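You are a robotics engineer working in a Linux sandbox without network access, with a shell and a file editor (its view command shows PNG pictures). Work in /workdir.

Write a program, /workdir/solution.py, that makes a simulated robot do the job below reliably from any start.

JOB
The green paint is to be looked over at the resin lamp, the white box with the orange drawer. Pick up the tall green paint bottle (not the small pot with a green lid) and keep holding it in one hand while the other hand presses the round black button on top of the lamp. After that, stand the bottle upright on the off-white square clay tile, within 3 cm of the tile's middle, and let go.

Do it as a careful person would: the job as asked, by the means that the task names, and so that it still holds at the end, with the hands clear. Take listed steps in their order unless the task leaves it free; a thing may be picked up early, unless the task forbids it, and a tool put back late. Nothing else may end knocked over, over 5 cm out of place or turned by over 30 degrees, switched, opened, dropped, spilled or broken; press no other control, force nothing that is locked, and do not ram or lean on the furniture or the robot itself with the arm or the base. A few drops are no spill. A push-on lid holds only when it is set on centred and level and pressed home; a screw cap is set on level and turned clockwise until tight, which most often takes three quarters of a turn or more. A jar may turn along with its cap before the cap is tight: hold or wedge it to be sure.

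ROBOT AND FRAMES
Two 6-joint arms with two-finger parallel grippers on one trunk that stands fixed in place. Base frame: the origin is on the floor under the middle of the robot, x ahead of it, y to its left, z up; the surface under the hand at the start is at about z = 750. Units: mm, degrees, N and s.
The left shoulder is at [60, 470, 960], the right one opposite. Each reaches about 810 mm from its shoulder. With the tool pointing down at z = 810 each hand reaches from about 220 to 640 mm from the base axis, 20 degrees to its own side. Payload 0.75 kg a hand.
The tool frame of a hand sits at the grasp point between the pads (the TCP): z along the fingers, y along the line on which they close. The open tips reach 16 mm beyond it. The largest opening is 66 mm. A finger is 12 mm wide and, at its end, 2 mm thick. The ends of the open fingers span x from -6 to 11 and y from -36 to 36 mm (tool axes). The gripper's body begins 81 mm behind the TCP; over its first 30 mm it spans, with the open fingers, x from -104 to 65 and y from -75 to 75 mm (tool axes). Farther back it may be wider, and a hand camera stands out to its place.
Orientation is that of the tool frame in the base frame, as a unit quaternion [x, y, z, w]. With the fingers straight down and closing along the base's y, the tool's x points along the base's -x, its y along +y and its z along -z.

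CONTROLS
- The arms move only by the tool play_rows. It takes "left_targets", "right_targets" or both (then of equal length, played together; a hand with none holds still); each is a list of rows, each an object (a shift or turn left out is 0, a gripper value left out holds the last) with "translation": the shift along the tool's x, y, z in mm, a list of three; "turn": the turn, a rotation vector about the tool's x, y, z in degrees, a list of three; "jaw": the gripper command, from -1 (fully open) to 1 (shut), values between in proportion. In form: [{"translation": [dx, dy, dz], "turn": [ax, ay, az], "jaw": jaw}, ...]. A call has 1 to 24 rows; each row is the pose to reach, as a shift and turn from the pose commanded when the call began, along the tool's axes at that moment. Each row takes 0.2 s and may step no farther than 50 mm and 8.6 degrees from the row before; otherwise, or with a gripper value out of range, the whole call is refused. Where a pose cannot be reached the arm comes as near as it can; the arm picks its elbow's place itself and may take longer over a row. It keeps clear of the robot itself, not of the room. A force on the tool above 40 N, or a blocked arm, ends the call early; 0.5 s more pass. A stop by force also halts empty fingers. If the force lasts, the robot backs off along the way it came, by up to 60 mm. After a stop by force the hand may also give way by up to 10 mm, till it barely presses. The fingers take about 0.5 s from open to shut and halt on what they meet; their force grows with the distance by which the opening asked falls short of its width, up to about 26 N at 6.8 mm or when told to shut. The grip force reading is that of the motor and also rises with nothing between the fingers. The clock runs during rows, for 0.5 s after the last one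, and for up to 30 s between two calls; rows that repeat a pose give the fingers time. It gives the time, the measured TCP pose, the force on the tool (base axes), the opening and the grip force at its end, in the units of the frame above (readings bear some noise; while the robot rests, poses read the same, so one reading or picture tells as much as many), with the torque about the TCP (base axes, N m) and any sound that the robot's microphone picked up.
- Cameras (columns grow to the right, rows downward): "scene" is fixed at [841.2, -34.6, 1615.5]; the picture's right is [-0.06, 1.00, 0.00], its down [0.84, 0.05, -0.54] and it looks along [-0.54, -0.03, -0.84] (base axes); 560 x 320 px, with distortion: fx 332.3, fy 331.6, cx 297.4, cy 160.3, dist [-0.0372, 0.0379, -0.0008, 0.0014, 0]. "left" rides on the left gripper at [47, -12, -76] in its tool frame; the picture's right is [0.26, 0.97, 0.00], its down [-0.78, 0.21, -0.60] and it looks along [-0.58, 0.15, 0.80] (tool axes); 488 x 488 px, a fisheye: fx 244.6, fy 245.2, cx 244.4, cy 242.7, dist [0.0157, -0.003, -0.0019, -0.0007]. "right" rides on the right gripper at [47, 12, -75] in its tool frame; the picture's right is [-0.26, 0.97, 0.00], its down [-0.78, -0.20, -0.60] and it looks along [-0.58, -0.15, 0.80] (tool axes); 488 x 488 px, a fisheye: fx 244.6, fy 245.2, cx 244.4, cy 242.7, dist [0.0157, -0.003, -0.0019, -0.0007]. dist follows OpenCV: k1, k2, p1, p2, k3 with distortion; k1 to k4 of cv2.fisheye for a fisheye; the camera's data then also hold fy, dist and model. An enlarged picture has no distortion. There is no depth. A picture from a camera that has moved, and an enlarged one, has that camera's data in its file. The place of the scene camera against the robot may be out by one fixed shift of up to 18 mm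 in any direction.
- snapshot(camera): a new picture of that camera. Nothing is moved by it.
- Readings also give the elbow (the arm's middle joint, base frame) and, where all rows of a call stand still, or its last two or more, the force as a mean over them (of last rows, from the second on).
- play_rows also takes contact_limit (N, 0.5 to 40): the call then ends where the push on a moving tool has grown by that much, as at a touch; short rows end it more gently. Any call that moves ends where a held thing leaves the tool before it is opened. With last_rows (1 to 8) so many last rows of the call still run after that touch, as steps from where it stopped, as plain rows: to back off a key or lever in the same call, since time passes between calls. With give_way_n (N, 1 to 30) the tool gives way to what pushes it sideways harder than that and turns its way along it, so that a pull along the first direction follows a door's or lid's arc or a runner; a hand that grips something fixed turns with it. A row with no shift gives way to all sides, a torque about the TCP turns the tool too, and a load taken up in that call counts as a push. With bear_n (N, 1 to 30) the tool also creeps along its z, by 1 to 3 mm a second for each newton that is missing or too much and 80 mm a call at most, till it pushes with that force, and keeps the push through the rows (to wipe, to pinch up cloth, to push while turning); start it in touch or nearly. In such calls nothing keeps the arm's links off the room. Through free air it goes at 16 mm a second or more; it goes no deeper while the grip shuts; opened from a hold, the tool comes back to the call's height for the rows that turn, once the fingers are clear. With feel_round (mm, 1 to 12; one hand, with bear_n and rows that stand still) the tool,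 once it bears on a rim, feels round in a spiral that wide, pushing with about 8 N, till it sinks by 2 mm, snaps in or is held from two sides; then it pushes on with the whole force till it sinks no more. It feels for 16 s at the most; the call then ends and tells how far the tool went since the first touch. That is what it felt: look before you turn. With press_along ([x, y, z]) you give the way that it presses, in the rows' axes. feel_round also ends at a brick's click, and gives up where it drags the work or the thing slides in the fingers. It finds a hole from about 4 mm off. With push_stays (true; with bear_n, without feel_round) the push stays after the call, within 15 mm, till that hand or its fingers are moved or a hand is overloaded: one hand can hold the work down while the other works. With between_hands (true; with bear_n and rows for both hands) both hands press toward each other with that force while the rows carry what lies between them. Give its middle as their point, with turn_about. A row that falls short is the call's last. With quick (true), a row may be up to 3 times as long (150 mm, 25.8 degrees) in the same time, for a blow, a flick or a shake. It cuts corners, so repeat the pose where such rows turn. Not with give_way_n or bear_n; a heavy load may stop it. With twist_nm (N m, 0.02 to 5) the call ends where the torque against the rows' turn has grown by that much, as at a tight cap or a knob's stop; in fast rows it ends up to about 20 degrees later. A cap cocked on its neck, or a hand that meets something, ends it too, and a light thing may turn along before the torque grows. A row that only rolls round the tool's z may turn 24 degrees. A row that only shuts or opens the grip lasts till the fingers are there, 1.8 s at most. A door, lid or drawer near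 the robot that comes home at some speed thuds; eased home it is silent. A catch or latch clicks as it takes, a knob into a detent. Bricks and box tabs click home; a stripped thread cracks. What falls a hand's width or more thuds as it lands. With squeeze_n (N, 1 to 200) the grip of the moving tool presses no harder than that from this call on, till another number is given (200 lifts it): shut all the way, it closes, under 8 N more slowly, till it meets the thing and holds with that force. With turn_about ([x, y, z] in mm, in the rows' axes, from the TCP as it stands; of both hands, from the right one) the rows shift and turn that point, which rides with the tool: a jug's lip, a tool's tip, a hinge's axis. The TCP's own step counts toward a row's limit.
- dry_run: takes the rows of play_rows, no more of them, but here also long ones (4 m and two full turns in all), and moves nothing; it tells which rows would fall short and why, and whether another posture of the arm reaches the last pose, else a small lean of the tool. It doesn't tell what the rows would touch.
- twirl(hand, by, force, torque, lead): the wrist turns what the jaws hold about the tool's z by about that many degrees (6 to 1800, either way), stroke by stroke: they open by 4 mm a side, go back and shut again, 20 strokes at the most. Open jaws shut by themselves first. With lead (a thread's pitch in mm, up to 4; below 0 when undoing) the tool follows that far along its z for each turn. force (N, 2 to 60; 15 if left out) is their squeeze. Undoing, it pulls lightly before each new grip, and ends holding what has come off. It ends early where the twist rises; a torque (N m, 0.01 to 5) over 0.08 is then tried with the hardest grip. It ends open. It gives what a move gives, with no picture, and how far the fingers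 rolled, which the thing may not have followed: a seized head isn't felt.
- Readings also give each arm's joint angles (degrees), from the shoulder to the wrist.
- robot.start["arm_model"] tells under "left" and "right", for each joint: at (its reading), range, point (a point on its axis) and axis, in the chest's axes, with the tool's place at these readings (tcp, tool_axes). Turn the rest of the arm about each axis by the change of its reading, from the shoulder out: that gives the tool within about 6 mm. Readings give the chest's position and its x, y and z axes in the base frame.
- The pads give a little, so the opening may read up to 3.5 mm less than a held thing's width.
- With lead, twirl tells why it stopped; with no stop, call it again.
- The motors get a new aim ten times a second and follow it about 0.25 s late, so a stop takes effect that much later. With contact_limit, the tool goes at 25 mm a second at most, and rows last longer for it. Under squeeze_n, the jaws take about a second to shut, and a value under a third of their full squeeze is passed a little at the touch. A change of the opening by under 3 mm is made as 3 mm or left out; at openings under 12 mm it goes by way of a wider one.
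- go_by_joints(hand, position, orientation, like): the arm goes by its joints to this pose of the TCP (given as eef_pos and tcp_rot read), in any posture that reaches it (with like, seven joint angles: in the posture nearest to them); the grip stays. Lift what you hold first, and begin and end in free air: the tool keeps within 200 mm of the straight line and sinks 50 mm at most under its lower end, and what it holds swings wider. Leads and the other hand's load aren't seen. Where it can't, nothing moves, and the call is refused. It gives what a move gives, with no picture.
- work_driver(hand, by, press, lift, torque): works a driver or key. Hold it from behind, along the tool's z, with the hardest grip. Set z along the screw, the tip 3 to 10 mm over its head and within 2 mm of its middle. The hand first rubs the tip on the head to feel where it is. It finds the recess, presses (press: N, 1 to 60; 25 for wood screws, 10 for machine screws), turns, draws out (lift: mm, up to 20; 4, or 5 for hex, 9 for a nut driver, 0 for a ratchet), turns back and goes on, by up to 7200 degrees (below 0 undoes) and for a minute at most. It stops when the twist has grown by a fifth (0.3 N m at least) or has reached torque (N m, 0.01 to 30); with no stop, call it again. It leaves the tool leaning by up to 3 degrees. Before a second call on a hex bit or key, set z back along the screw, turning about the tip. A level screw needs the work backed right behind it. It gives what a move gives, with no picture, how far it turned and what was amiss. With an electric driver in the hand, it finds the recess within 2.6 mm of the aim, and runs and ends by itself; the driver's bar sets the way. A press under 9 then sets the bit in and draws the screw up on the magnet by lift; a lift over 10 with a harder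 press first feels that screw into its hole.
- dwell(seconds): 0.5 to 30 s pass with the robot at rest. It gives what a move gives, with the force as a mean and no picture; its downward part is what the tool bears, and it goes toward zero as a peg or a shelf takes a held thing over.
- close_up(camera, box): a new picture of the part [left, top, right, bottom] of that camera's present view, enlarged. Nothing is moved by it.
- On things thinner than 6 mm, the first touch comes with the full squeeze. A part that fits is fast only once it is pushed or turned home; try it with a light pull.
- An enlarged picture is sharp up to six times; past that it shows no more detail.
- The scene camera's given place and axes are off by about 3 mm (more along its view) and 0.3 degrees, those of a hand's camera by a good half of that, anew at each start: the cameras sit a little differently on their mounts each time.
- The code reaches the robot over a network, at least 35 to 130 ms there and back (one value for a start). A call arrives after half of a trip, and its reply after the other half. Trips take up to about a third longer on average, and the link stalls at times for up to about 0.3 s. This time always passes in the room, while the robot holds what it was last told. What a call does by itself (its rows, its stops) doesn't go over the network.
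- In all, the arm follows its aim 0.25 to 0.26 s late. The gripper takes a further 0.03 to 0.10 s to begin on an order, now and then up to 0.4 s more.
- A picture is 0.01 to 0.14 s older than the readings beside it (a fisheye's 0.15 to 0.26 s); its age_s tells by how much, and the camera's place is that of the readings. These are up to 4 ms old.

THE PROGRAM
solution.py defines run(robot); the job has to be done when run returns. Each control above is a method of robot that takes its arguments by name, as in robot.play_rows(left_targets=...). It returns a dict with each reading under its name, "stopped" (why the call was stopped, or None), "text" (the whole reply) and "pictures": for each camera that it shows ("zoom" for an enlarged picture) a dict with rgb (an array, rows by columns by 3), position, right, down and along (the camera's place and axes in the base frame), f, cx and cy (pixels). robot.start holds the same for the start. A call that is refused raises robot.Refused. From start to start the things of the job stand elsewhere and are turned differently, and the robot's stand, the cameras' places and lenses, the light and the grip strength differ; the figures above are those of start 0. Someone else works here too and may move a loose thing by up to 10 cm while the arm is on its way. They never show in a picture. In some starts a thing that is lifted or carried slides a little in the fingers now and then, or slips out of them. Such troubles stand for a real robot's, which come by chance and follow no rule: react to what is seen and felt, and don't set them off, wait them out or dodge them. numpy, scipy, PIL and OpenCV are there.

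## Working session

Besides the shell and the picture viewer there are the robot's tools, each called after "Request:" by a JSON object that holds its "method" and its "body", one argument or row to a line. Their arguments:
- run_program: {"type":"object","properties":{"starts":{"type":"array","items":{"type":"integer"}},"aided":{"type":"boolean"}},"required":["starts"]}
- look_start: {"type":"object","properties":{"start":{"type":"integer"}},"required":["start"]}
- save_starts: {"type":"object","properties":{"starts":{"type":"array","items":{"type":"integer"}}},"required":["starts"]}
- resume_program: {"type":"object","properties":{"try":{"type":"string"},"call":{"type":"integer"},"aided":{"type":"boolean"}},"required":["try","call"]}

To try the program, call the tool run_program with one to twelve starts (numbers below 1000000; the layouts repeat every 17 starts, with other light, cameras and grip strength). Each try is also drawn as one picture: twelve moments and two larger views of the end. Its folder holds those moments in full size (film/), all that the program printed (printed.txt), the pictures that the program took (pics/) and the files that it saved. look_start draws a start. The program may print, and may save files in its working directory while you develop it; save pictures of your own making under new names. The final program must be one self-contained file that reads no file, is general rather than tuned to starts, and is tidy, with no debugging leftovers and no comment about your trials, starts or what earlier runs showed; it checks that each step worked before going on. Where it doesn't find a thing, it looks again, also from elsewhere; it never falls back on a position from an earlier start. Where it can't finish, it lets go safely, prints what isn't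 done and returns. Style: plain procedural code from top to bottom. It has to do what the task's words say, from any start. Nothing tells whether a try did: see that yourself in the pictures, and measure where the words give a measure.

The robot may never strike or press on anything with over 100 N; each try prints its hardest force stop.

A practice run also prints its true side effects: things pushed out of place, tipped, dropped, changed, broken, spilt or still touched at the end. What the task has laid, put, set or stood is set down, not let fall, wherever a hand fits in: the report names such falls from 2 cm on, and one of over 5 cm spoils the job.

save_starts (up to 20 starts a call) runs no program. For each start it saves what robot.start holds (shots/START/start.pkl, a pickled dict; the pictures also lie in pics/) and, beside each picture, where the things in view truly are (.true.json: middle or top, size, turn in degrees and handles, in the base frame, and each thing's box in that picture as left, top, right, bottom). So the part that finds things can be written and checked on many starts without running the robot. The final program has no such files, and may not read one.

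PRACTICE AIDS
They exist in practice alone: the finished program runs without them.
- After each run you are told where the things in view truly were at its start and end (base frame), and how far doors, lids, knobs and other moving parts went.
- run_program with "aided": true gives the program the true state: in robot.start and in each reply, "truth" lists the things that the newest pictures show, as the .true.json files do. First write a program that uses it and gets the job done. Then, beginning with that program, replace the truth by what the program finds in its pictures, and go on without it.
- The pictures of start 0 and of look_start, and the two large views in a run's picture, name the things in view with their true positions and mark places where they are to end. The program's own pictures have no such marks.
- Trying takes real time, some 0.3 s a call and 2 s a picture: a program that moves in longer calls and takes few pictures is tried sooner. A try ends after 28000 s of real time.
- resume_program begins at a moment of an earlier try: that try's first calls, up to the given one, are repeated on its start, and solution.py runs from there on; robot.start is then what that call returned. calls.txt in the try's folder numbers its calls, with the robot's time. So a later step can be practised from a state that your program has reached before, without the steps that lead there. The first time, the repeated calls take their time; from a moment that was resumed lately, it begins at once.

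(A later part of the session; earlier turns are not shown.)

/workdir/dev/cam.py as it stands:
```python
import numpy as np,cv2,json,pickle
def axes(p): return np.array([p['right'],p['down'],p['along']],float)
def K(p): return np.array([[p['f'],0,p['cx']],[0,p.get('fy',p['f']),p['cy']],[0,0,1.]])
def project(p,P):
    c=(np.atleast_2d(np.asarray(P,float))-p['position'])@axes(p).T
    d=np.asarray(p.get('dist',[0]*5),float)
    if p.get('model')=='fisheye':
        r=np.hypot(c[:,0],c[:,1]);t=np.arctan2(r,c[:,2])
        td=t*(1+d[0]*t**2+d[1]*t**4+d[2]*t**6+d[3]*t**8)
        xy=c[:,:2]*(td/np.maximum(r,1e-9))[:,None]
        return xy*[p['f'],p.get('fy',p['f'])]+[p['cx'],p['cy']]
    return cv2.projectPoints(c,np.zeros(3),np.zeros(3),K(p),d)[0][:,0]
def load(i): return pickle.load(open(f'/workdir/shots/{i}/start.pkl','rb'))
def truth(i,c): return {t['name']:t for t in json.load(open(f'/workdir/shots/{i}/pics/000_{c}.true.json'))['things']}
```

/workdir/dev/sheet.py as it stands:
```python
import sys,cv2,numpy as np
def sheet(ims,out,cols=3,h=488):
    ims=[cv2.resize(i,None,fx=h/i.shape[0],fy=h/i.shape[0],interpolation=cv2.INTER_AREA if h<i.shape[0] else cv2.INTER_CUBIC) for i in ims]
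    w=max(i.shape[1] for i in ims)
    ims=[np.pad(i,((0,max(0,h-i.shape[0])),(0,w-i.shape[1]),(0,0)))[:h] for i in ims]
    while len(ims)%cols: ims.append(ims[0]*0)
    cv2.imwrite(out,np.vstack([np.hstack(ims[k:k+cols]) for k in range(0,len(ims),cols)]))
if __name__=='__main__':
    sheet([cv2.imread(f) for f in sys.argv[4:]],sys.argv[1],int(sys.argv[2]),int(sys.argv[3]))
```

View /tmp/a.png

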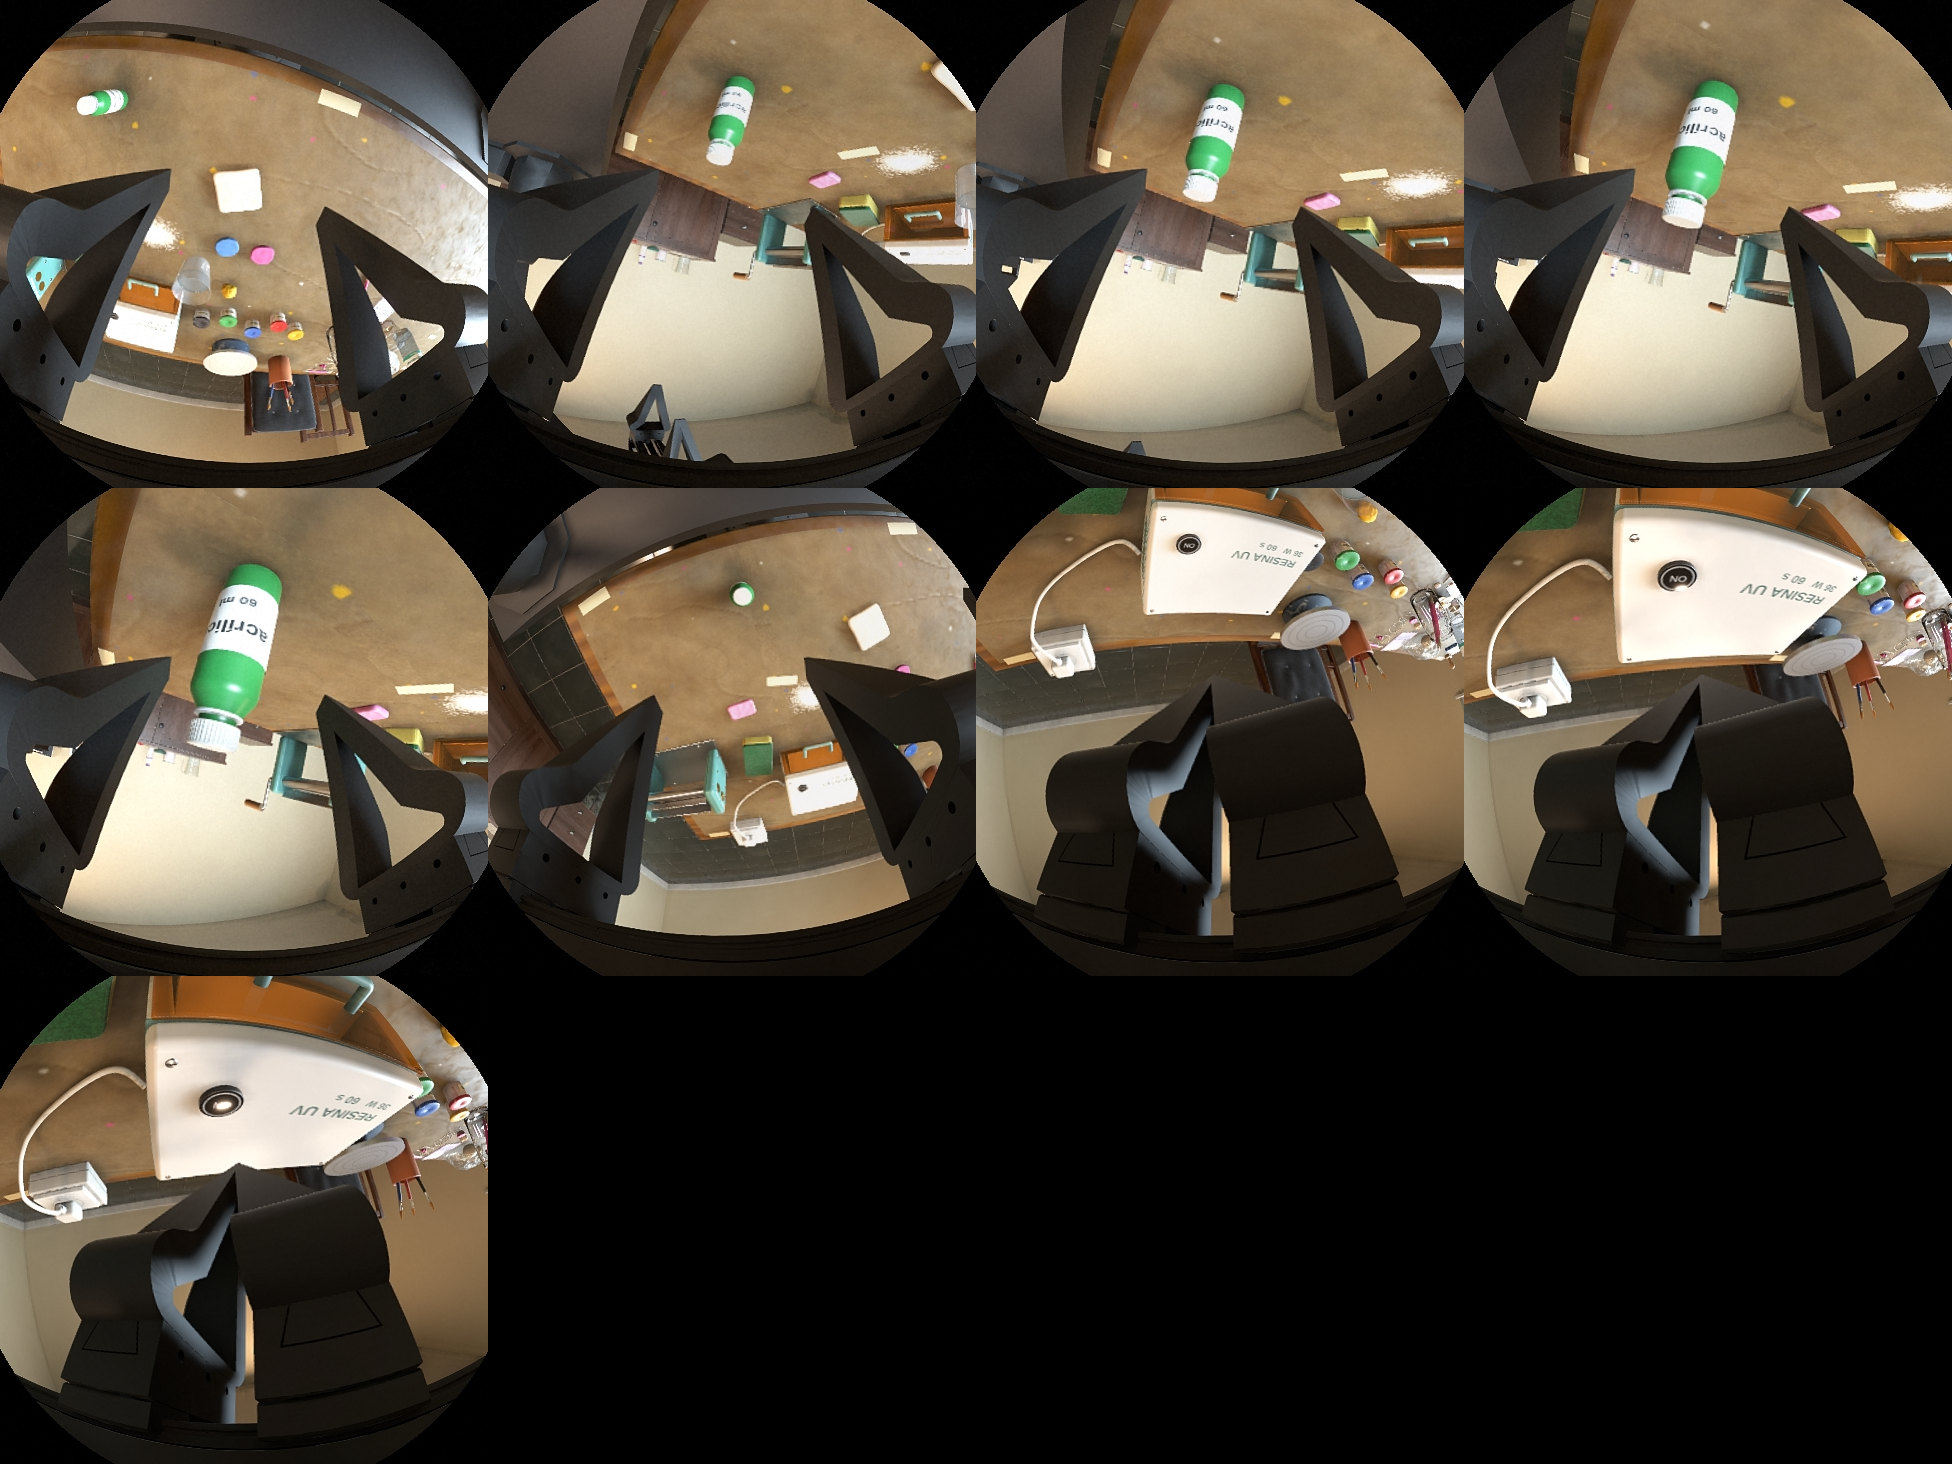

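View /tmp/b.png

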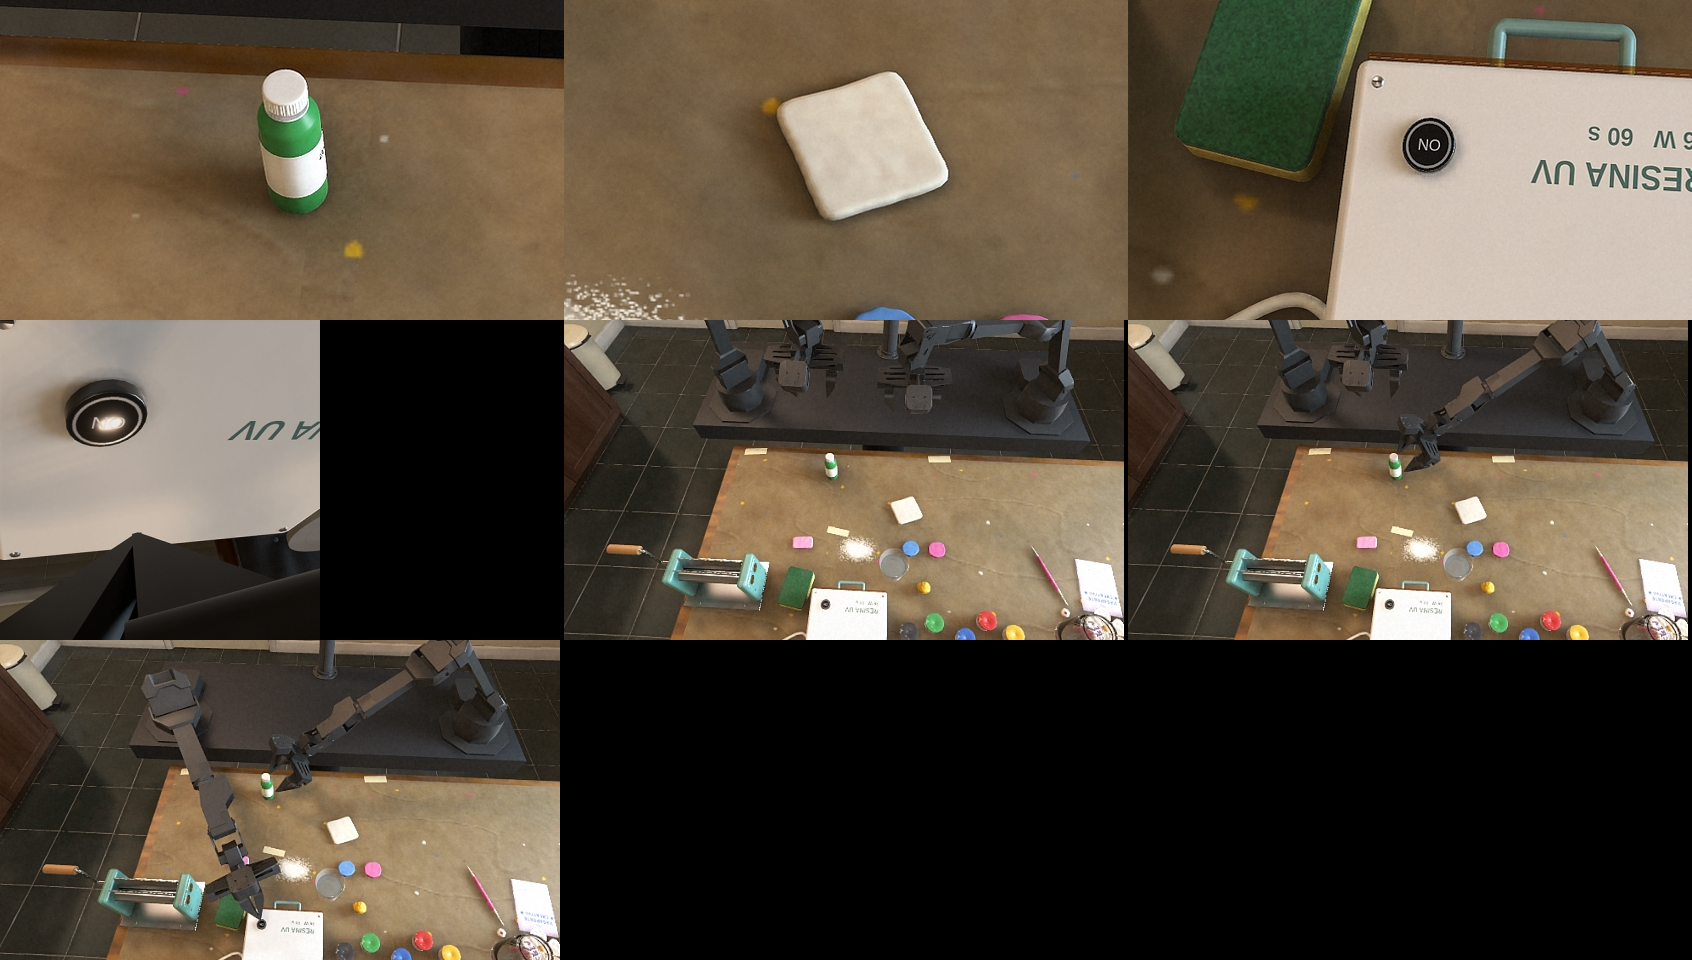

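```bash
cd /workdir && cat > dev/vis.py <<'E'
import numpy as np,cv2,pickle
from scipy.optimize import least_squares
from scipy.spatial.transform import Rotation as Rot
from cam import *
def unit(v): return np.asarray(v,float)/np.linalg.norm(v)
def aimed(pic,point,radius,size=160,up=(0,0,1)):
    along=unit(point-pic['position']); right=unit(np.cross(along,up)); down=np.cross(along,right)
    f=size/2*np.linalg.norm(point-pic['position'])/radius; c=(size-1)/2
    u,v=np.meshgrid((np.arange(size)-c)/f,(np.arange(size)-c)/f)
    m=project(pic,pic['position']+along+u.reshape(-1,1)*right+v.reshape(-1,1)*down).astype(np.float32).reshape(size,size,2)
    return dict(position=pic['position'],right=right,down=down,along=along,f=f,cx=c,cy=c,rgb=cv2.remap(pic['rgb'],m,None,cv2.INTER_LINEAR))
def green(rgb):
    r,g,b=np.moveaxis(rgb.astype(np.float32),2,0)
    return np.clip(((g-np.maximum(r,b))/(g+20)-0.04)/0.16,0,1)
CIR=np.linspace(0,2*np.pi,24,endpoint=False)
def draw(view,foot,axis,prof):
    a=unit(np.cross(axis,view['along']+1e-3)); b=np.cross(axis,a)
    ring=np.outer(np.cos(CIR),a)+np.outer(np.sin(CIR),b)
    P=np.array([foot+h*axis+r*ring for h,r,_ in prof])
    px=project(view,P.reshape(-1,3)).reshape(len(prof),-1,2)
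    n=view['rgb'].shape[0]; im=np.zeros((n*3,n*3),np.uint8); eye=(view['position']-foot)@axis
    for k in sorted(range(len(prof)-1),key=lambda k:-abs(np.clip(eye,prof[k][0],prof[k+1][0])-eye)):
        cv2.fillConvexPoly(im,cv2.convexHull(np.int32((px[k:k+2].reshape(-1,2)*3+1)*16+.5)),255*prof[k][2],shift=4)
    return cv2.resize(im,(n,n),interpolation=cv2.INTER_AREA).astype(np.float32)/255
E
cat > /tmp/e.py <<'E'
import sys; sys.path.insert(0,'dev')
from vis import *
from sheet import sheet
np.set_printoptions(precision=2,suppress=True)
log=pickle.load(open('runs/002_start0/log.pkl','rb'))
pics=[list(r['pictures'].values())[0] for t,r in log if r['pictures']]
tags=[t for t,r in log if r['pictures']]; print(tags)
foot0=np.array([287,-163,750.])
views=[aimed(pics[k],foot0+[0,0,50],75,240) for k in (0,3,4,5,6)]
def prof(q): return [(0,q[0],1),(q[1],17,1),(q[2],17,0),(q[3],17,1),(q[4],17,1),(q[5],q[6],1),(q[7],q[8],0),(88,11,0),(90,12,0),(101,12,0)]
q0=np.array([15,2,17,55,72,79,15,85,10.])
def pose(x): return foot0+x[:3]+[0,0,50]-50*unit([x[3]/50,x[4]/50,1]),unit([x[3]/50,x[4]/50,1])
G=[green(v['rgb']) for v in views]
def gn(f,x,h,it=8):
    for _ in range(it):
        r=f(x);J=np.array([(f(x+h*e)-f(x-h*e))/(2*h) for e in np.eye(len(x))]).T
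        x=x-np.linalg.solve(J.T@J+1e-2*np.eye(len(x)),J.T@r)
    return x
X=[]
for v,g in zip(views,G):
    x=np.zeros(5)
    for s in (12,5,2): x=gn(lambda x:cv2.GaussianBlur(draw(v,*pose(x),prof(q0))-g,(0,0),s).ravel(),x,0.5,5)
    X.append(x); print(x)
def allres(y): return np.concatenate([cv2.GaussianBlur(draw(v,*pose(y[9+5*k:14+5*k]),prof(y[:9]))-g,(0,0),1.5).ravel() for k,(v,g) in enumerate(zip(views,G))])
y=gn(allres,np.concatenate([q0]+X),0.3,5); print(y[:9]); print(y[9:].reshape(-1,5))
ims=[]
for k,v in enumerate(views):
    m=draw(v,*pose(y[9+5*k:14+5*k]),prof(y[:9])); im=v['rgb'][...,::-1].copy()
    cv2.drawContours(im,cv2.findContours((m>.5).astype(np.uint8),cv2.RETR_LIST,cv2.CHAIN_APPROX_NONE)[0],-1,(0,0,255),1)
    f,a=pose(y[9+5*k:14+5*k])
    for h in (90,101):
      u=project(v,f+a*h+12*np.array([v['right'],-v['right']]))
      for w in u: cv2.circle(im,tuple(np.int32(w+.5)),1,(255,0,0),-1)
    ims.append(im)
sheet(ims,'/tmp/a.png',5,360)
# finger tip
p=pics[10]; r=[r for t,r in log if t=='btn35'][0]
R=Rot.from_quat(r['right_tcp_rot']).as_matrix()
for t in ([6,0,16],[11,0,16],[-6,0,16],[0,0,0],[6,0,12]): print(t,project(p,r['right_eef_pos']+R@t),project(pics[11],r['right_eef_pos']+R@t))
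print(pics[11]['rgb'].shape,{k:v for k,v in pics[11].items() if k!='rgb'},p['along'])
E
time python3 /tmp/e.py
```

```text
['zoom acrylic paint bottle', 'zoom dry clay tile', 'zoom resin lamp button', 'pre170', 'pre110', 'pre70', 'pre35', 'pre', 'btn120', 'btn70', 'btn35', 'zoomr', 'btn']
[-19.1    2.75  -8.25  -0.21  -0.49]
[  1.25 -17.35  -8.6   -0.07  -5.82]
[ -1.31 -14.26  -4.41   0.35  -6.88]
[ -2.65 -11.17  -1.89   0.34  -6.89]
[-3.74 -8.56  0.4   0.16 -6.4 ]
[15.75  2.63 18.85 58.09 76.29 78.44 14.57 84.68 12.02]
[[-18.14   2.91  -7.62  -1.17  -0.8 ]
 [ -1.12 -11.35  -4.16  -0.99  -3.37]
 [ -3.65  -8.37  -0.83  -1.22  -2.75]
 [ -4.41  -6.77   0.04  -1.32  -2.57]
 [ -4.75  -5.96   0.56  -1.3   -2.58]]
[6, 0, 16] [[237.4  195.65]] [[207.34 347.18]]
[11, 0, 16] [[234.05 184.8 ]] [[198.5  318.28]]
[-6, 0, 16] [[244.85 219.86]] [[226.58 410.1 ]]
[0, 0, 0] [[240.78 229.07]] [[216.19 433.79]]
[6, 0, 12] [[237.16 200.03]] [[206.75 358.74]]
(488, 488, 3) {'position': array([ 593.3, -162.3,  913.1]), 'right': array([-0.3 ,  0.93,  0.19]), 'down': array([ 0.21, -0.13,  0.97]), 'along': array([ 0.93,  0.33, -0.16]), 'f': 624.4, 'cx': 225.3, 'cy': 467.8, 'age_s': 0.204} [ 0.93  0.33 -0.16]
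real	0m4.056s
user	0m3.910s
sys	0m0.412s
```

View /tmp/a.png

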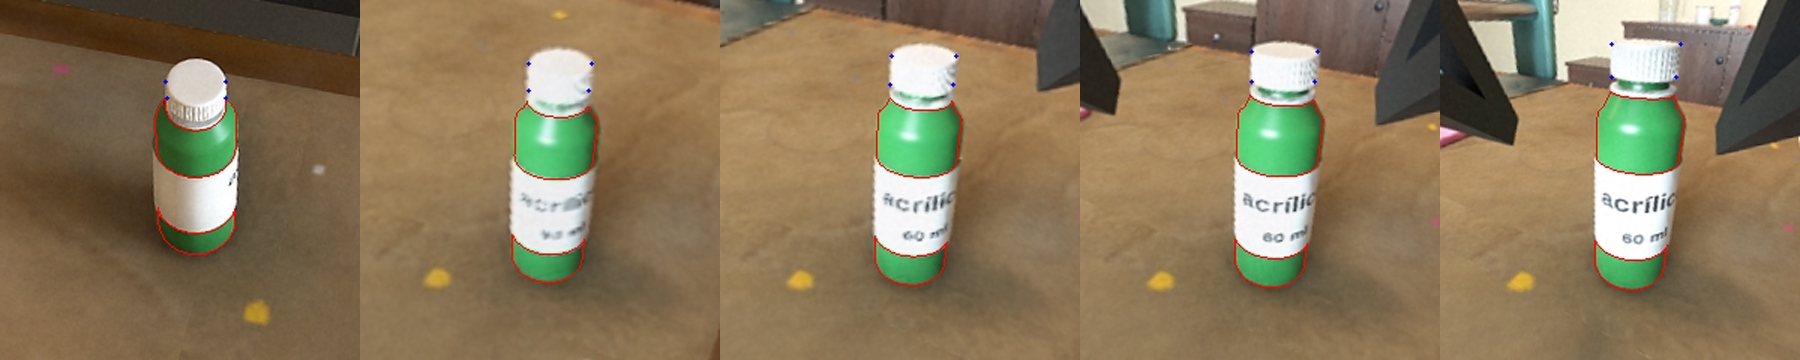

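View /workdir/runs/002_start0/pics/021_zoom.png

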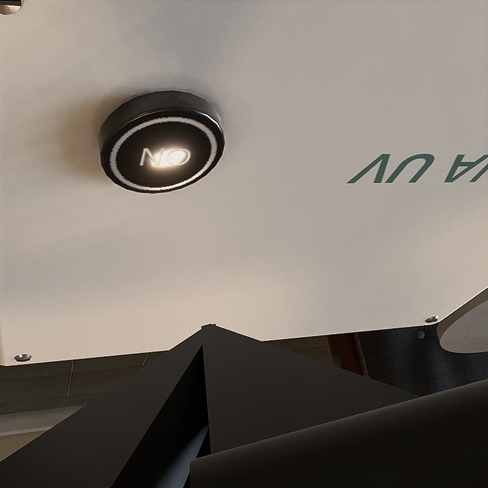

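Request:
{"method": "save_starts", "body": {
  "starts": [17,18,19,20,21,22,23,24,25,26,27,28,29,30,31,32,33,34,35,36]
}}

```text
shots/17: start.pkl, pics/000_scene.true.json, pics/000_right.true.json, pics/000_left.true.json
shots/18: start.pkl, pics/000_scene.true.json, pics/000_right.true.json, pics/000_left.true.json
shots/19: start.pkl, pics/000_scene.true.json, pics/000_right.true.json, pics/000_left.true.json
shots/20: start.pkl, pics/000_scene.true.json, pics/000_right.true.json, pics/000_left.true.json
shots/21: start.pkl, pics/000_scene.true.json, pics/000_right.true.json, pics/000_left.true.json
shots/22: start.pkl, pics/000_scene.true.json, pics/000_right.true.json, pics/000_left.true.json
shots/23: start.pkl, pics/000_scene.true.json, pics/000_right.true.json, pics/000_left.true.json
shots/24: start.pkl, pics/000_scene.true.json, pics/000_right.true.json, pics/000_left.true.json
shots/25: start.pkl, pics/000_scene.true.json, pics/000_right.true.json, pics/000_left.true.json
shots/26: start.pkl, pics/000_scene.true.json, pics/000_right.true.json, pics/000_left.true.json
shots/27: start.pkl, pics/000_scene.true.json, pics/000_right.true.json, pics/000_left.true.json
shots/28: start.pkl, pics/000_scene.true.json, pics/000_right.true.json, pics/000_left.true.json
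shots/29: start.pkl, pics/000_scene.true.json, pics/000_right.true.json, pics/000_left.true.json
shots/30: start.pkl, pics/000_scene.true.json, pics/000_right.true.json, pics/000_left.true.json
shots/31: start.pkl, pics/000_scene.true.json, pics/000_right.true.json, pics/000_left.true.json
shots/32: start.pkl, pics/000_scene.true.json, pics/000_right.true.json, pics/000_left.true.json
shots/33: start.pkl, pics/000_scene.true.json, pics/000_right.true.json, pics/000_left.true.json
shots/34: start.pkl, pics/000_scene.true.json, pics/000_right.true.json, pics/000_left.true.json
shots/35: start.pkl, pics/000_scene.true.json, pics/000_right.true.json, pics/000_left.true.json
shots/36: start.pkl, pics/000_scene.true.json, pics/000_right.true.json, pics/000_left.true.json
```

```bash
cd /workdir && cat > dev/p1_vision.py <<'E'
"""Hold the green paint bottle, press the lamp's button, stand the bottle on the tile.

The scene camera tells roughly where things are. The hand cameras then guide the fingers:
a solid model of each thing is fitted to the picture, which gives its place against the hand.
Lengths are in mm, angles in degrees, and places are in the base frame as the readings give it.
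"""
import cv2
import numpy as np
from scipy.spatial.transform import Rotation

UP = np.array([0.0, 0.0, 1.0])
TABLE = 750.0
TILE_HEIGHT = 8.0
LAMP_HEIGHT = 90.0
BUTTON_HEIGHT = 4.0
BOTTLE_RADIUS = 17.0

# A model is a cross-section and a stack of (height, half width, paint of the part above).
ANGLES = np.linspace(0, 2 * np.pi, 32, endpoint=False)
ROUND = np.column_stack([np.cos(ANGLES), np.sin(ANGLES)])
SQUARE = ROUND / np.sum(ROUND ** 12, axis=1, keepdims=True) ** (1 / 12)
BOTTLE = (ROUND, [(0, 15.5, 1), (2.5, 16.8, 1), (18.5, 16.8, 0), (58, 16.8, 1), (73, 16.8, 1),
                  (79, 14.3, 1), (84.5, 11, 0), (90, 12, 0), (101, 12, 0)])
TILE = (SQUARE, [(1, 37, 1), (5, 37.5, 1), (TILE_HEIGHT, 35, 1)])
BUTTON = (ROUND, [(0, 12, 1), (BUTTON_HEIGHT, 12, 1)])


# ---------------------------------------------------------------- cameras

def unit(vector):
    return np.asarray(vector, float) / np.linalg.norm(vector)


def frame_about(axis):
    """A frame whose z is this axis, turned as little as possible from the base frame."""
    return Rotation.align_vectors([axis], [UP])[0].as_matrix()


def camera_axes(picture):
    return np.array([picture["right"], picture["down"], picture["along"]], float)


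def lens(picture):
    matrix = np.array([[picture["f"], 0, picture["cx"]],
                       [0, picture.get("fy", picture["f"]), picture["cy"]], [0, 0, 1.0]])
    return matrix, np.array(picture.get("dist", np.zeros(5)), float)


def project(picture, points):
    """Pixels of these points; those behind the camera land far outside the picture."""
    local = (np.reshape(points, (-1, 3)) - picture["position"]) @ camera_axes(picture).T
    flat = np.clip(local[:, :2] / np.maximum(local[:, 2:], 1e-3), -20, 20)
    matrix, dist = lens(picture)
    if picture.get("model") == "fisheye":
        return cv2.fisheye.distortPoints(flat[:, None], matrix, dist)[:, 0]
    if dist.any():
        flat = np.column_stack([flat, np.ones(len(flat))])
        return cv2.projectPoints(flat, np.zeros(3), np.zeros(3), matrix, dist)[0][:, 0]
    return flat * np.diag(matrix)[:2] + matrix[:2, 2]


def on_level(picture, pixel, height):
    """Where the ray of this pixel meets a level plane, or None if not within the arms' range."""
    undistort = cv2.fisheye.undistortPoints if picture.get("model") == "fisheye" else cv2.undistortPoints
    flat = undistort(np.array([[pixel]], float), *lens(picture))[0, 0]
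    ray = np.append(flat, 1.0) @ camera_axes(picture)
    length = (height - picture["position"][2]) / ray[2]
    point = picture["position"] + length * ray
    return point if length > 0 and 100 < point[0] < 900 and abs(point[1]) < 800 else None


def aimed(picture, point, radius, size):
    """A small undistorted picture of what lies within this radius of the point."""
    along = unit(point - picture["position"])
    right = unit(np.cross(picture["down"], along))
    down = np.cross(along, right)
    focal = size / 2 * np.linalg.norm(point - picture["position"]) / radius
    middle = (size - 1) / 2
    grid = (np.indices((size, size)).reshape(2, -1).T - middle) / focal
    pixels = project(picture, picture["position"] + along + grid @ np.array([down, right]))
    rgb = cv2.remap(picture["rgb"], pixels.reshape(size, size, 2).astype(np.float32), None, cv2.INTER_LINEAR)
    return {"position": picture["position"], "right": right, "down": down, "along": along,
            "f": focal, "cx": middle, "cy": middle, "rgb": rgb.astype(np.float32)}


# ---------------------------------------------------------------- fitting models to pictures

def render(view, model, foot, frame, solid=False):
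    """The painted parts of the model (or all of it) as the view would show them, from 0 to 1."""
    section, stack = model
    rings = np.array([foot + height * frame[:, 2] + width * section @ frame[:, :2].T
                      for height, width, _ in stack])
    pixels = project(view, rings).reshape(len(stack), -1, 2)
    size = len(view["rgb"])
    canvas = np.zeros((4 * size, 4 * size), np.uint8)
    eye = (view["position"] - foot) @ frame[:, 2]
    for k in sorted(range(len(stack) - 1), key=lambda k: -max(stack[k][0] - eye, eye - stack[k + 1][0])):
        hull = cv2.convexHull(np.round((pixels[k:k + 2].reshape(-1, 2) * 4 + 1.5) * 16).astype(np.int32))
        cv2.fillConvexPoly(canvas, hull, 255 * int(solid or stack[k][2]), shift=4)
    return cv2.resize(canvas, (size, size), interpolation=cv2.INTER_AREA).astype(np.float32) / 255


def grown(mask, pixels):
    return cv2.distanceTransform((mask < 0.5).astype(np.uint8), cv2.DIST_L2, 3) <= pixels


def overlap(drawn, seen, known):
    """How well the drawn and the seen agree on the known pixels, from 0 to 1."""
    if (drawn * known).sum() < 0.3 * drawn.sum():
        return 0.0
    return float((np.minimum(drawn, seen) * known).sum() / ((np.maximum(drawn, seen) * known).sum() + 1e-6))


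def fit(view, model, seen, known, foot, frame, hold_height, hold_tilt):
    """Shift and turn the model till it looks as seen. The holds keep its height and its tilt."""
    half = model[1][-1][0] / 2
    middle = foot + half * frame[:, 2]
    step = np.linalg.norm(middle - view["position"]) / view["f"] * 0.6
    holds = np.diag([0.02, 0.02, hold_height, hold_tilt, hold_tilt, 0.02]) ** 2

    def placed(x):
        turned = frame @ Rotation.from_rotvec(x[3:] / 50).as_matrix()
        return middle + x[:3] - half * turned[:, 2], turned

    def misfit(x):
        return cv2.GaussianBlur((render(view, model, *placed(x)) - seen) * near, (0, 0), blur).ravel() * blur ** 0.5

    x = np.zeros(6)
    for blur in (6, 6, 4, 4, 2.5, 2.5, 1.5, 1.5, 1.5):
        near = known * grown(render(view, model, *placed(x), solid=True), 4 * blur)
        slopes = np.array([misfit(x + step * e) - misfit(x - step * e) for e in np.eye(6)]) / (2 * step)
        change = np.linalg.solve(slopes @ slopes.T + holds + 0.01 * np.eye(6), slopes @ misfit(x) + holds @ x)
        x -= change / max(1.0, np.linalg.norm(change) / 15)
    foot, frame = placed(x)
    return {"foot": foot, "frame": frame, "score": overlap(render(view, model, foot, frame), seen, near)}


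def blobs(mask, least):
    """Middles and areas of the connected parts of a mask, the largest first."""
    _, _, stats, middles = cv2.connectedComponentsWithStats(mask.astype(np.uint8))
    found = [(middle, stat[4]) for middle, stat in zip(middles[1:], stats[1:]) if stat[4] >= least]
    return sorted(found, key=lambda blob: -blob[1])


def true_area(picture, point, area):
    """The area in square mm, across the view, of so many pixels at this point."""
    return area * (np.linalg.norm(point - picture["position"]) / picture["f"]) ** 2


def best(sightings, least):
    return max((s for s in sightings if s["score"] >= least), key=lambda s: s["score"], default=None)


def height_hold(picture):
    """From afar a thing's size says little of its distance, so its height is taken as known."""
    return 5.0 if picture["position"][2] > TABLE + 500 else 0.05


# ---------------------------------------------------------------- the bottle

def greenness(rgb):
    red, green, blue = np.moveaxis(rgb.astype(np.float32), 2, 0)
    return np.clip(((green - np.maximum(red, blue)) / (green + 20) - 0.04) / 0.16, 0, 1)


def bottle_view(picture, middle, radius, size):
    """A view, its green, and where it is not hidden by the robot's dark parts."""
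    view = aimed(picture, middle, radius, size)
    seen = greenness(view["rgb"])
    brightest = view["rgb"].max(axis=2)
    grey = brightest - view["rgb"].min(axis=2) < 0.3 * brightest + 4
    hidden = grey & (brightest < 0.4 * np.percentile(brightest, 97)) & (seen < 0.5)
    return view, seen, ~grown(cv2.morphologyEx(hidden.astype(np.uint8), cv2.MORPH_OPEN, np.ones((3, 3))), 1)


def fit_bottle(picture, foot, frame):
    view, seen, known = bottle_view(picture, foot + 45 * frame[:, 2], 80, 128)
    hold = height_hold(picture)
    bottle = fit(view, BOTTLE, seen, known, foot, frame, hold, max(0.1, hold / 3))
    pose = bottle["foot"], bottle["frame"]
    white = (render(view, BOTTLE, *pose, solid=True) - render(view, BOTTLE, *pose) > 0.9) & known
    colours = view["rgb"][white]
    if len(colours) < 30 or np.median(colours.min(axis=1) / (colours.max(axis=1) + 1)) < 0.68:
        bottle["score"] = 0.0
    return bottle


def find_bottle(picture):
    """The bottle, standing or lying, anywhere on the table in this picture, or None."""
    lying = [frame_about([np.cos(angle), np.sin(angle), 0]) for angle in ANGLES[::2]]
    sightings = []
    for pixel, area in blobs(greenness(picture["rgb"]) > 0.5, 15)[:12]:
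        high = on_level(picture, pixel, TABLE + 68)
        low = on_level(picture, pixel, TABLE + BOTTLE_RADIUS)
        if high is None or low is None or not 150 < true_area(picture, high, area) < 2500:
            continue
        sightings.append(fit_bottle(picture, high - 68 * UP, np.eye(3)))
        view, seen, known = bottle_view(picture, low, 90, 64)
        frame = max(lying, key=lambda f: overlap(render(view, BOTTLE, low - 70 * f[:, 2], f), seen, known))
        sightings.append(fit_bottle(picture, low - 70 * frame[:, 2], frame))
    return best(sightings, 0.6)


# ---------------------------------------------------------------- the tile

def fit_tile(picture, foot, frame, bottle=None):
    """The tile near this place. A bottle that may hide part of it is left out of the picture."""
    view = aimed(picture, foot + 4 * UP, 85, 128)
    pale = view["rgb"].min(axis=2)
    known = view["rgb"].max(axis=2) > 0.2 * np.percentile(pale, 97)
    if bottle is not None:
        known &= ~grown(render(view, BOTTLE, bottle["foot"], bottle["frame"], solid=True), 3)
    inside = render(view, TILE, foot, frame) > 0.5
    around = grown(inside, 14) & ~inside
    if min((inside & known).sum(), (around & known).sum()) < 100:
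        return {"foot": foot, "frame": frame, "score": 0.0}
    light, ground = np.percentile(pale[inside & known], 70), np.percentile(pale[around & known], 35)
    seen = np.clip((pale - ground) / max(light - ground, 30) * 2.5 - 0.6, 0, 1)
    turns = [frame @ Rotation.from_euler("z", angle, degrees=True).as_matrix() for angle in (0, 30, 60)]
    return best([fit(view, TILE, seen, known, foot, turn, height_hold(picture), 1.0) for turn in turns], 0.0)


def find_tile(picture, bottle=None):
    """The tile anywhere on the table in this picture, or None."""
    pale = cv2.GaussianBlur(picture["rgb"].min(axis=2), (0, 0), 1)
    places = []
    for level in range(230, 70, -20):
        for pixel, area in blobs(pale > level, 60):
            point = on_level(picture, pixel, TABLE + TILE_HEIGHT)
            if point is None or any(np.linalg.norm(point - other) < 25 for other in places):
                continue
            slant = abs(unit(point - picture["position"])[2])
            if 2500 < true_area(picture, point, area) / slant < 10000:
                places.append(point)
    return best([fit_tile(picture, point - TILE_HEIGHT * UP, np.eye(3), bottle) for point in places], 0.8)


# ---------------------------------------------------------------- the button

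def fit_button(picture, foot):
    """The black disc near this place; it counts only if it has plain white all round it."""
    view = aimed(picture, foot, 32, 96)
    light = view["rgb"].mean(axis=2)
    white = np.percentile(light, 65)
    dark = cv2.morphologyEx((light < 0.5 * white).astype(np.uint8), cv2.MORPH_CLOSE, np.ones((3, 3)))
    outlines = cv2.findContours(dark, cv2.RETR_EXTERNAL, cv2.CHAIN_APPROX_NONE)[0]
    hulls = [cv2.convexHull(outline) for outline in outlines if 0 < outline.min() and outline.max() < 95]
    seen = np.zeros_like(light)
    if hulls:
        cv2.fillConvexPoly(seen, max(hulls, key=cv2.contourArea), 1.0)
    button = fit(view, BUTTON, seen, np.ones_like(seen), foot, np.eye(3), height_hold(picture), 1.0)
    around = view["rgb"][grown(seen, 14) & ~grown(seen, 5)]
    if len(around) < 50 or np.percentile(around.min(axis=1), 15) < max(0.55 * white, 70):
        button["score"] = 0.0
    return button


def find_button(picture):
    """The button anywhere at the lamp's height in this picture, or None."""
    light = picture["rgb"].min(axis=2)
    places = []
    for level in (200, 160, 120, 80):
        for pixel, area in blobs(light < level, 15):
            point = on_level(picture, pixel, TABLE + LAMP_HEIGHT + BUTTON_HEIGHT / 2)
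            if point is None or any(np.linalg.norm(point - other) < 8 for other in places):
                continue
            if 130 < true_area(picture, point, area) < 1200:
                places.append(point)
    return best([fit_button(picture, point - BUTTON_HEIGHT / 2 * UP) for point in places], 0.7)
E
cat > dev/test_scene.py <<'E'
import sys,time,os; sys.path.insert(0,'dev')
import p1_vision as V, numpy as np
from cam import load,truth
np.set_printoptions(precision=1,suppress=True)
cam=sys.argv[1]
ob=V.best
allsc=[]
def spy(s,l):
    if l>0: allsc.append(sorted([round(x['score'],2) for x in s],reverse=True)[:3]+[len(s)])
    return ob(s,l)
V.best=spy
for i in (sorted(map(int,os.listdir('shots'))) if len(sys.argv)<3 else map(int,sys.argv[2:])):
    p=load(i)['pictures'][cam]; T=truth(i,'scene'); allsc.clear(); t=time.time()
    b=V.find_bottle(p); ti=V.find_tile(p,b); bu=V.find_button(p)
    def e(s,n,z): return 'None' if s is None else str(s['foot']-[*T[n]['centre'][:2],z])
    print(i,e(b,'acrylic paint bottle',750),b and round(b['frame'][2,2],2),e(ti,'dry clay tile',750),e(bu,'resin lamp button',840),*allsc,round(time.time()-t))
E
export OMP_NUM_THREADS=1; python3 dev/test_scene.py scene
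```

```text
0 [-14.2   5.4   0. ] 1.0 [-12.6   9.2  -0. ] None [0.82, 0.51, 0.24, 14] [0.98, 0.81, 0.77, 11] [0.64, 0.19, 0.15, 24] 3
1 [-12.7   2.7  -0. ] 1.0 [-11.8   8.5  -0. ] None [0.8, 0.61, 0.2, 8] [0.97, 0.86, 0.82, 10] [0.7, 0.0, 0.0, 7] 2
2 [-17.2  -8.2   0. ] 1.0 [-18.9  -6.6   0. ] [ -9.  -10.3  -0.1] [0.82, 0.29, 0.2, 10] [0.97, 0.79, 0.79, 8] [0.78, 0.27, 0.0, 9] 2
3 [-17.5 -10.3   0. ] 1.0 [-16.4  -7.4  -0. ] None [0.84, 0.36, 0.16, 12] [0.97, 0.67, 0.66, 7] [0.59, 0.44, 0.39, 15] 3
4 [-13.1   2.1   0. ] 1.0 [-14.1   6.3  -0. ] [-6.9 -0.  -0.1] [0.8, 0.52, 0.49, 8] [0.96, 0.76, 0.7, 4] [0.73, 0.0, 0.0, 21] 2
5 [-13.7   0.5   0. ] 1.0 [-17.4   1.2  -0. ] [-7.6 -1.7 -0. ] [0.82, 0.48, 0.0, 6] [0.97, 0.8, 0.71, 6] [0.8, 0.39, 0.35, 16] 2
6 [-4.6 -9.4  0. ] 1.0 [-5.6 -8.1 -0. ] [ -0.2 -10.6  -0. ] [0.86, 0.44, 0.27, 10] [0.98, 0.82, 0.74, 8] [0.75, 0.0, 0.0, 11] 2
7 [-16.6   1.9   0. ] 1.0 [-19.7   2.6  -0. ] None [0.83, 0.37, 0.25, 10] [0.98, 0.7, 0.7, 10] [0.61, 0.38, 0.0, 15] 3
8 [-9.7 -7.6  0. ] 1.0 [-8.  -6.3 -0. ] None [0.84, 0.44, 0.23, 10] [0.98, 0.68, 0.67, 5] [0.6, 0.46, 0.4, 18] 2
9 [-4.5 -7.4  0. ] 1.0 [-4.9 -6.7 -0. ] None [0.86, 0.45, 0.4, 10] [0.98, 0.77, 0.69, 8] [0.64, 0.0, 0.0, 15] 3
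10 [-3.7  5.9 -0. ] 1.0 [-3.8  6.4 -0. ] None [0.83, 0.4, 0.2, 6] [0.98, 0.68, 0.67, 12] [0.55, 0.34, 0.33, 13] 3
11 [-25.6   6.7  -0. ] 1.0 [-23.6   8.7  -0. ] None [0.83, 0.33, 0.19, 10] [0.96, 0.84, 0.83, 12] [0.58, 0.31, 0.23, 10] 3
12 [-14.8  -4.    0. ] 1.0 [-15.1  -2.9   0. ] None [0.78, 0.4, 0.24, 10] [0.98, 0.82, 0.77, 10] [0.53, 0.1, 0.0, 18] 3
13 [-9.  -2.1  0. ] 1.0 [-10.9   1.6   0. ] None [0.83, 0.33, 0.28, 10] [0.97, 0.74, 0.73, 9] [0.56, 0.3, 0.0, 11] 2
14 [  1.5 -14.6   0. ] 1.0 [ 2.2 -8.7 -0. ] [ 10.4 -16.8  -0. ] [0.87, 0.46, 0.0, 4] [0.98, 0.73, 0.71, 10] [0.75, 0.0, 0.0, 11] 2
15 [-18.3  -7.6   0. ] 1.0 [-22.1  -3.7  -0. ] [-6.4 -8.5 -0.1] [0.86, 0.29, 0.2, 10] [0.96, 0.78, 0.74, 10] [0.77, 0.39, 0.0, 9] 3
16 [-11.1  -8.6   0. ] 1.0 [-11.8  -7.   -0. ] [ -6.  -11.8  -0. ] [0.87, 0.44, 0.36, 16] [0.97, 0.72, 0.66, 6] [0.74, 0.0, 0.0, 10] 3
17 [-15.8 -14.9   0.1] 1.0 [-12.2 -10.5   0. ] [ -6.1 -19.2  -0.1] [0.87, 0.46, 0.38, 6] [0.98, 0.73, 0.71, 10] [0.71, 0.0, 0.0, 16] 2
18 [ -6.9 -13.2   0.1] 1.0 [-5.4 -9.  -0. ] [  0.5 -16.6  -0.1] [0.86, 0.68, 0.62, 6] [0.98, 0.83, 0.7, 10] [0.71, 0.0, 0.0, 10] 2
19 [-17.5  -6.2   0. ] 1.0 [-17.7  -4.1  -0. ] [-7.1 -9.1 -0. ] [0.85, 0.45, 0.34, 10] [0.97, 0.73, 0.69, 10] [0.77, 0.0, 0.0, 8] 2
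20 [-10.9 -10.4   0. ] 1.0 [-9.6 -6.2 -0. ] [ -3.1 -15.3  -0. ] [0.84, 0.45, 0.0, 4] [0.98, 0.7, 0.64, 5] [0.7, 0.0, 0.0, 14] 1
21 [-22.4   6.6   0. ] 1.0 [-23.5  10.    0. ] None [0.83, 0.0, 0.0, 8] [0.97, 0.89, 0.8, 10] [0.67, 0.0, 0.0, 11] 2
22 [-13.   -1.3  -0. ] 1.0 [-14.2  -1.1  -0. ] [-11.3  -3.9  -0.1] [0.79, 0.44, 0.28, 8] [0.97, 0.83, 0.76, 6] [0.7, 0.0, 0.0, 8] 2
23 [-12.2   1.8  -0. ] 1.0 [-15.    2.7   0. ] None [0.79, 0.32, 0.3, 12] [0.96, 0.81, 0.8, 10] [0.68, 0.23, 0.22, 22] 3
24 [-13.2  -4.9   0. ] 1.0 [-17.6  -3.4  -0. ] None [0.85, 0.42, 0.17, 10] [0.97, 0.75, 0.73, 8] [0.61, 0.38, 0.36, 9] 2
25 [-11.   -2.9   0. ] 1.0 [-11.7  -1.1  -0. ] None [0.83, 0.41, 0.13, 10] [0.97, 0.8, 0.78, 14] [0.6, 0.0, 0.0, 10] 3
26 [-12.3  -6.7   0. ] 1.0 [-13.7  -5.6  -0. ] None [0.81, 0.57, 0.47, 8] [0.97, 0.73, 0.71, 10] [0.55, 0.23, 0.21, 12] 3
27 None None [-15.9  28.4  -0. ] [-7.  20.9 -0.1] [0.36, 0.34, 0.0, 10] [0.97, 0.67, 0.62, 3] [0.76, 0.74, 0.56, 39] 2
28 [ -7.1 -17.2   0. ] 1.0 [ -6.  -14.8  -0. ] [  0.5 -21.9  -0. ] [0.86, 0.44, 0.36, 8] [0.98, 0.73, 0.7, 10] [0.72, 0.0, 0.0, 12] 2
29 [ 1.1 -2.6 -0. ] 1.0 [ 0.7  2.7 -0. ] [ 7.4 -1.6 -0.1] [0.83, 0.53, 0.41, 6] [0.96, 0.77, 0.77, 8] [0.77, 0.74, 0.73, 31] 3
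30 [-14.2  18.    0. ] 1.0 [-19.9  23.9   0. ] [-7.  16.1 -0. ] [0.78, 0.52, 0.49, 8] [0.96, 0.78, 0.75, 4] [0.72, 0.0, 0.0, 13] 2
31 [-5.3 12.6  0. ] 1.0 [-5.5 13.3 -0. ] None [0.81, 0.43, 0.14, 10] [0.97, 0.79, 0.73, 12] [0.19, 0.16, 0.0, 18] 3
32 [-3.4  2.4 -0. ] 1.0 [-5.4  3.8 -0. ] None [0.79, 0.44, 0.29, 12] [0.97, 0.87, 0.78, 12] [0.67, 0.0, 0.0, 12] 3
33 [ -2.7 -10.6   0. ] 1.0 [-0.4 -7.7 -0. ] [  2.7 -14.   -0. ] [0.86, 0.25, 0.11, 10] [0.97, 0.7, 0.67, 5] [0.77, 0.53, 0.0, 13] 2
34 None None [ 4.3 27.7  0. ] [8.4 9.1 0. ] [0.43, 0.41, 0.4, 10] [0.82, 0.77, 0.72, 9] [0.73, 0.64, 0.63, 26] 3
35 [-19.5 -18.7   0. ] 1.0 [-16.4 -13.7   0. ] [ -9.8 -20.1  -0.1] [0.84, 0.46, 0.45, 6] [0.98, 0.74, 0.71, 14] [0.75, 0.0, 0.0, 12] 3
36 None None [ 1.4 14.1 -0. ] None [0.53, 0.49, 0.19, 6] [0.94, 0.75, 0.72, 7] [0.65, 0.47, 0.47, 44] 3
```

```bash
cd /workdir && python3 dev/sheet.py /tmp/a.png 2 480 shots/{27,34,36,31}/pics/000_scene.png
```

```text
(no output)
```

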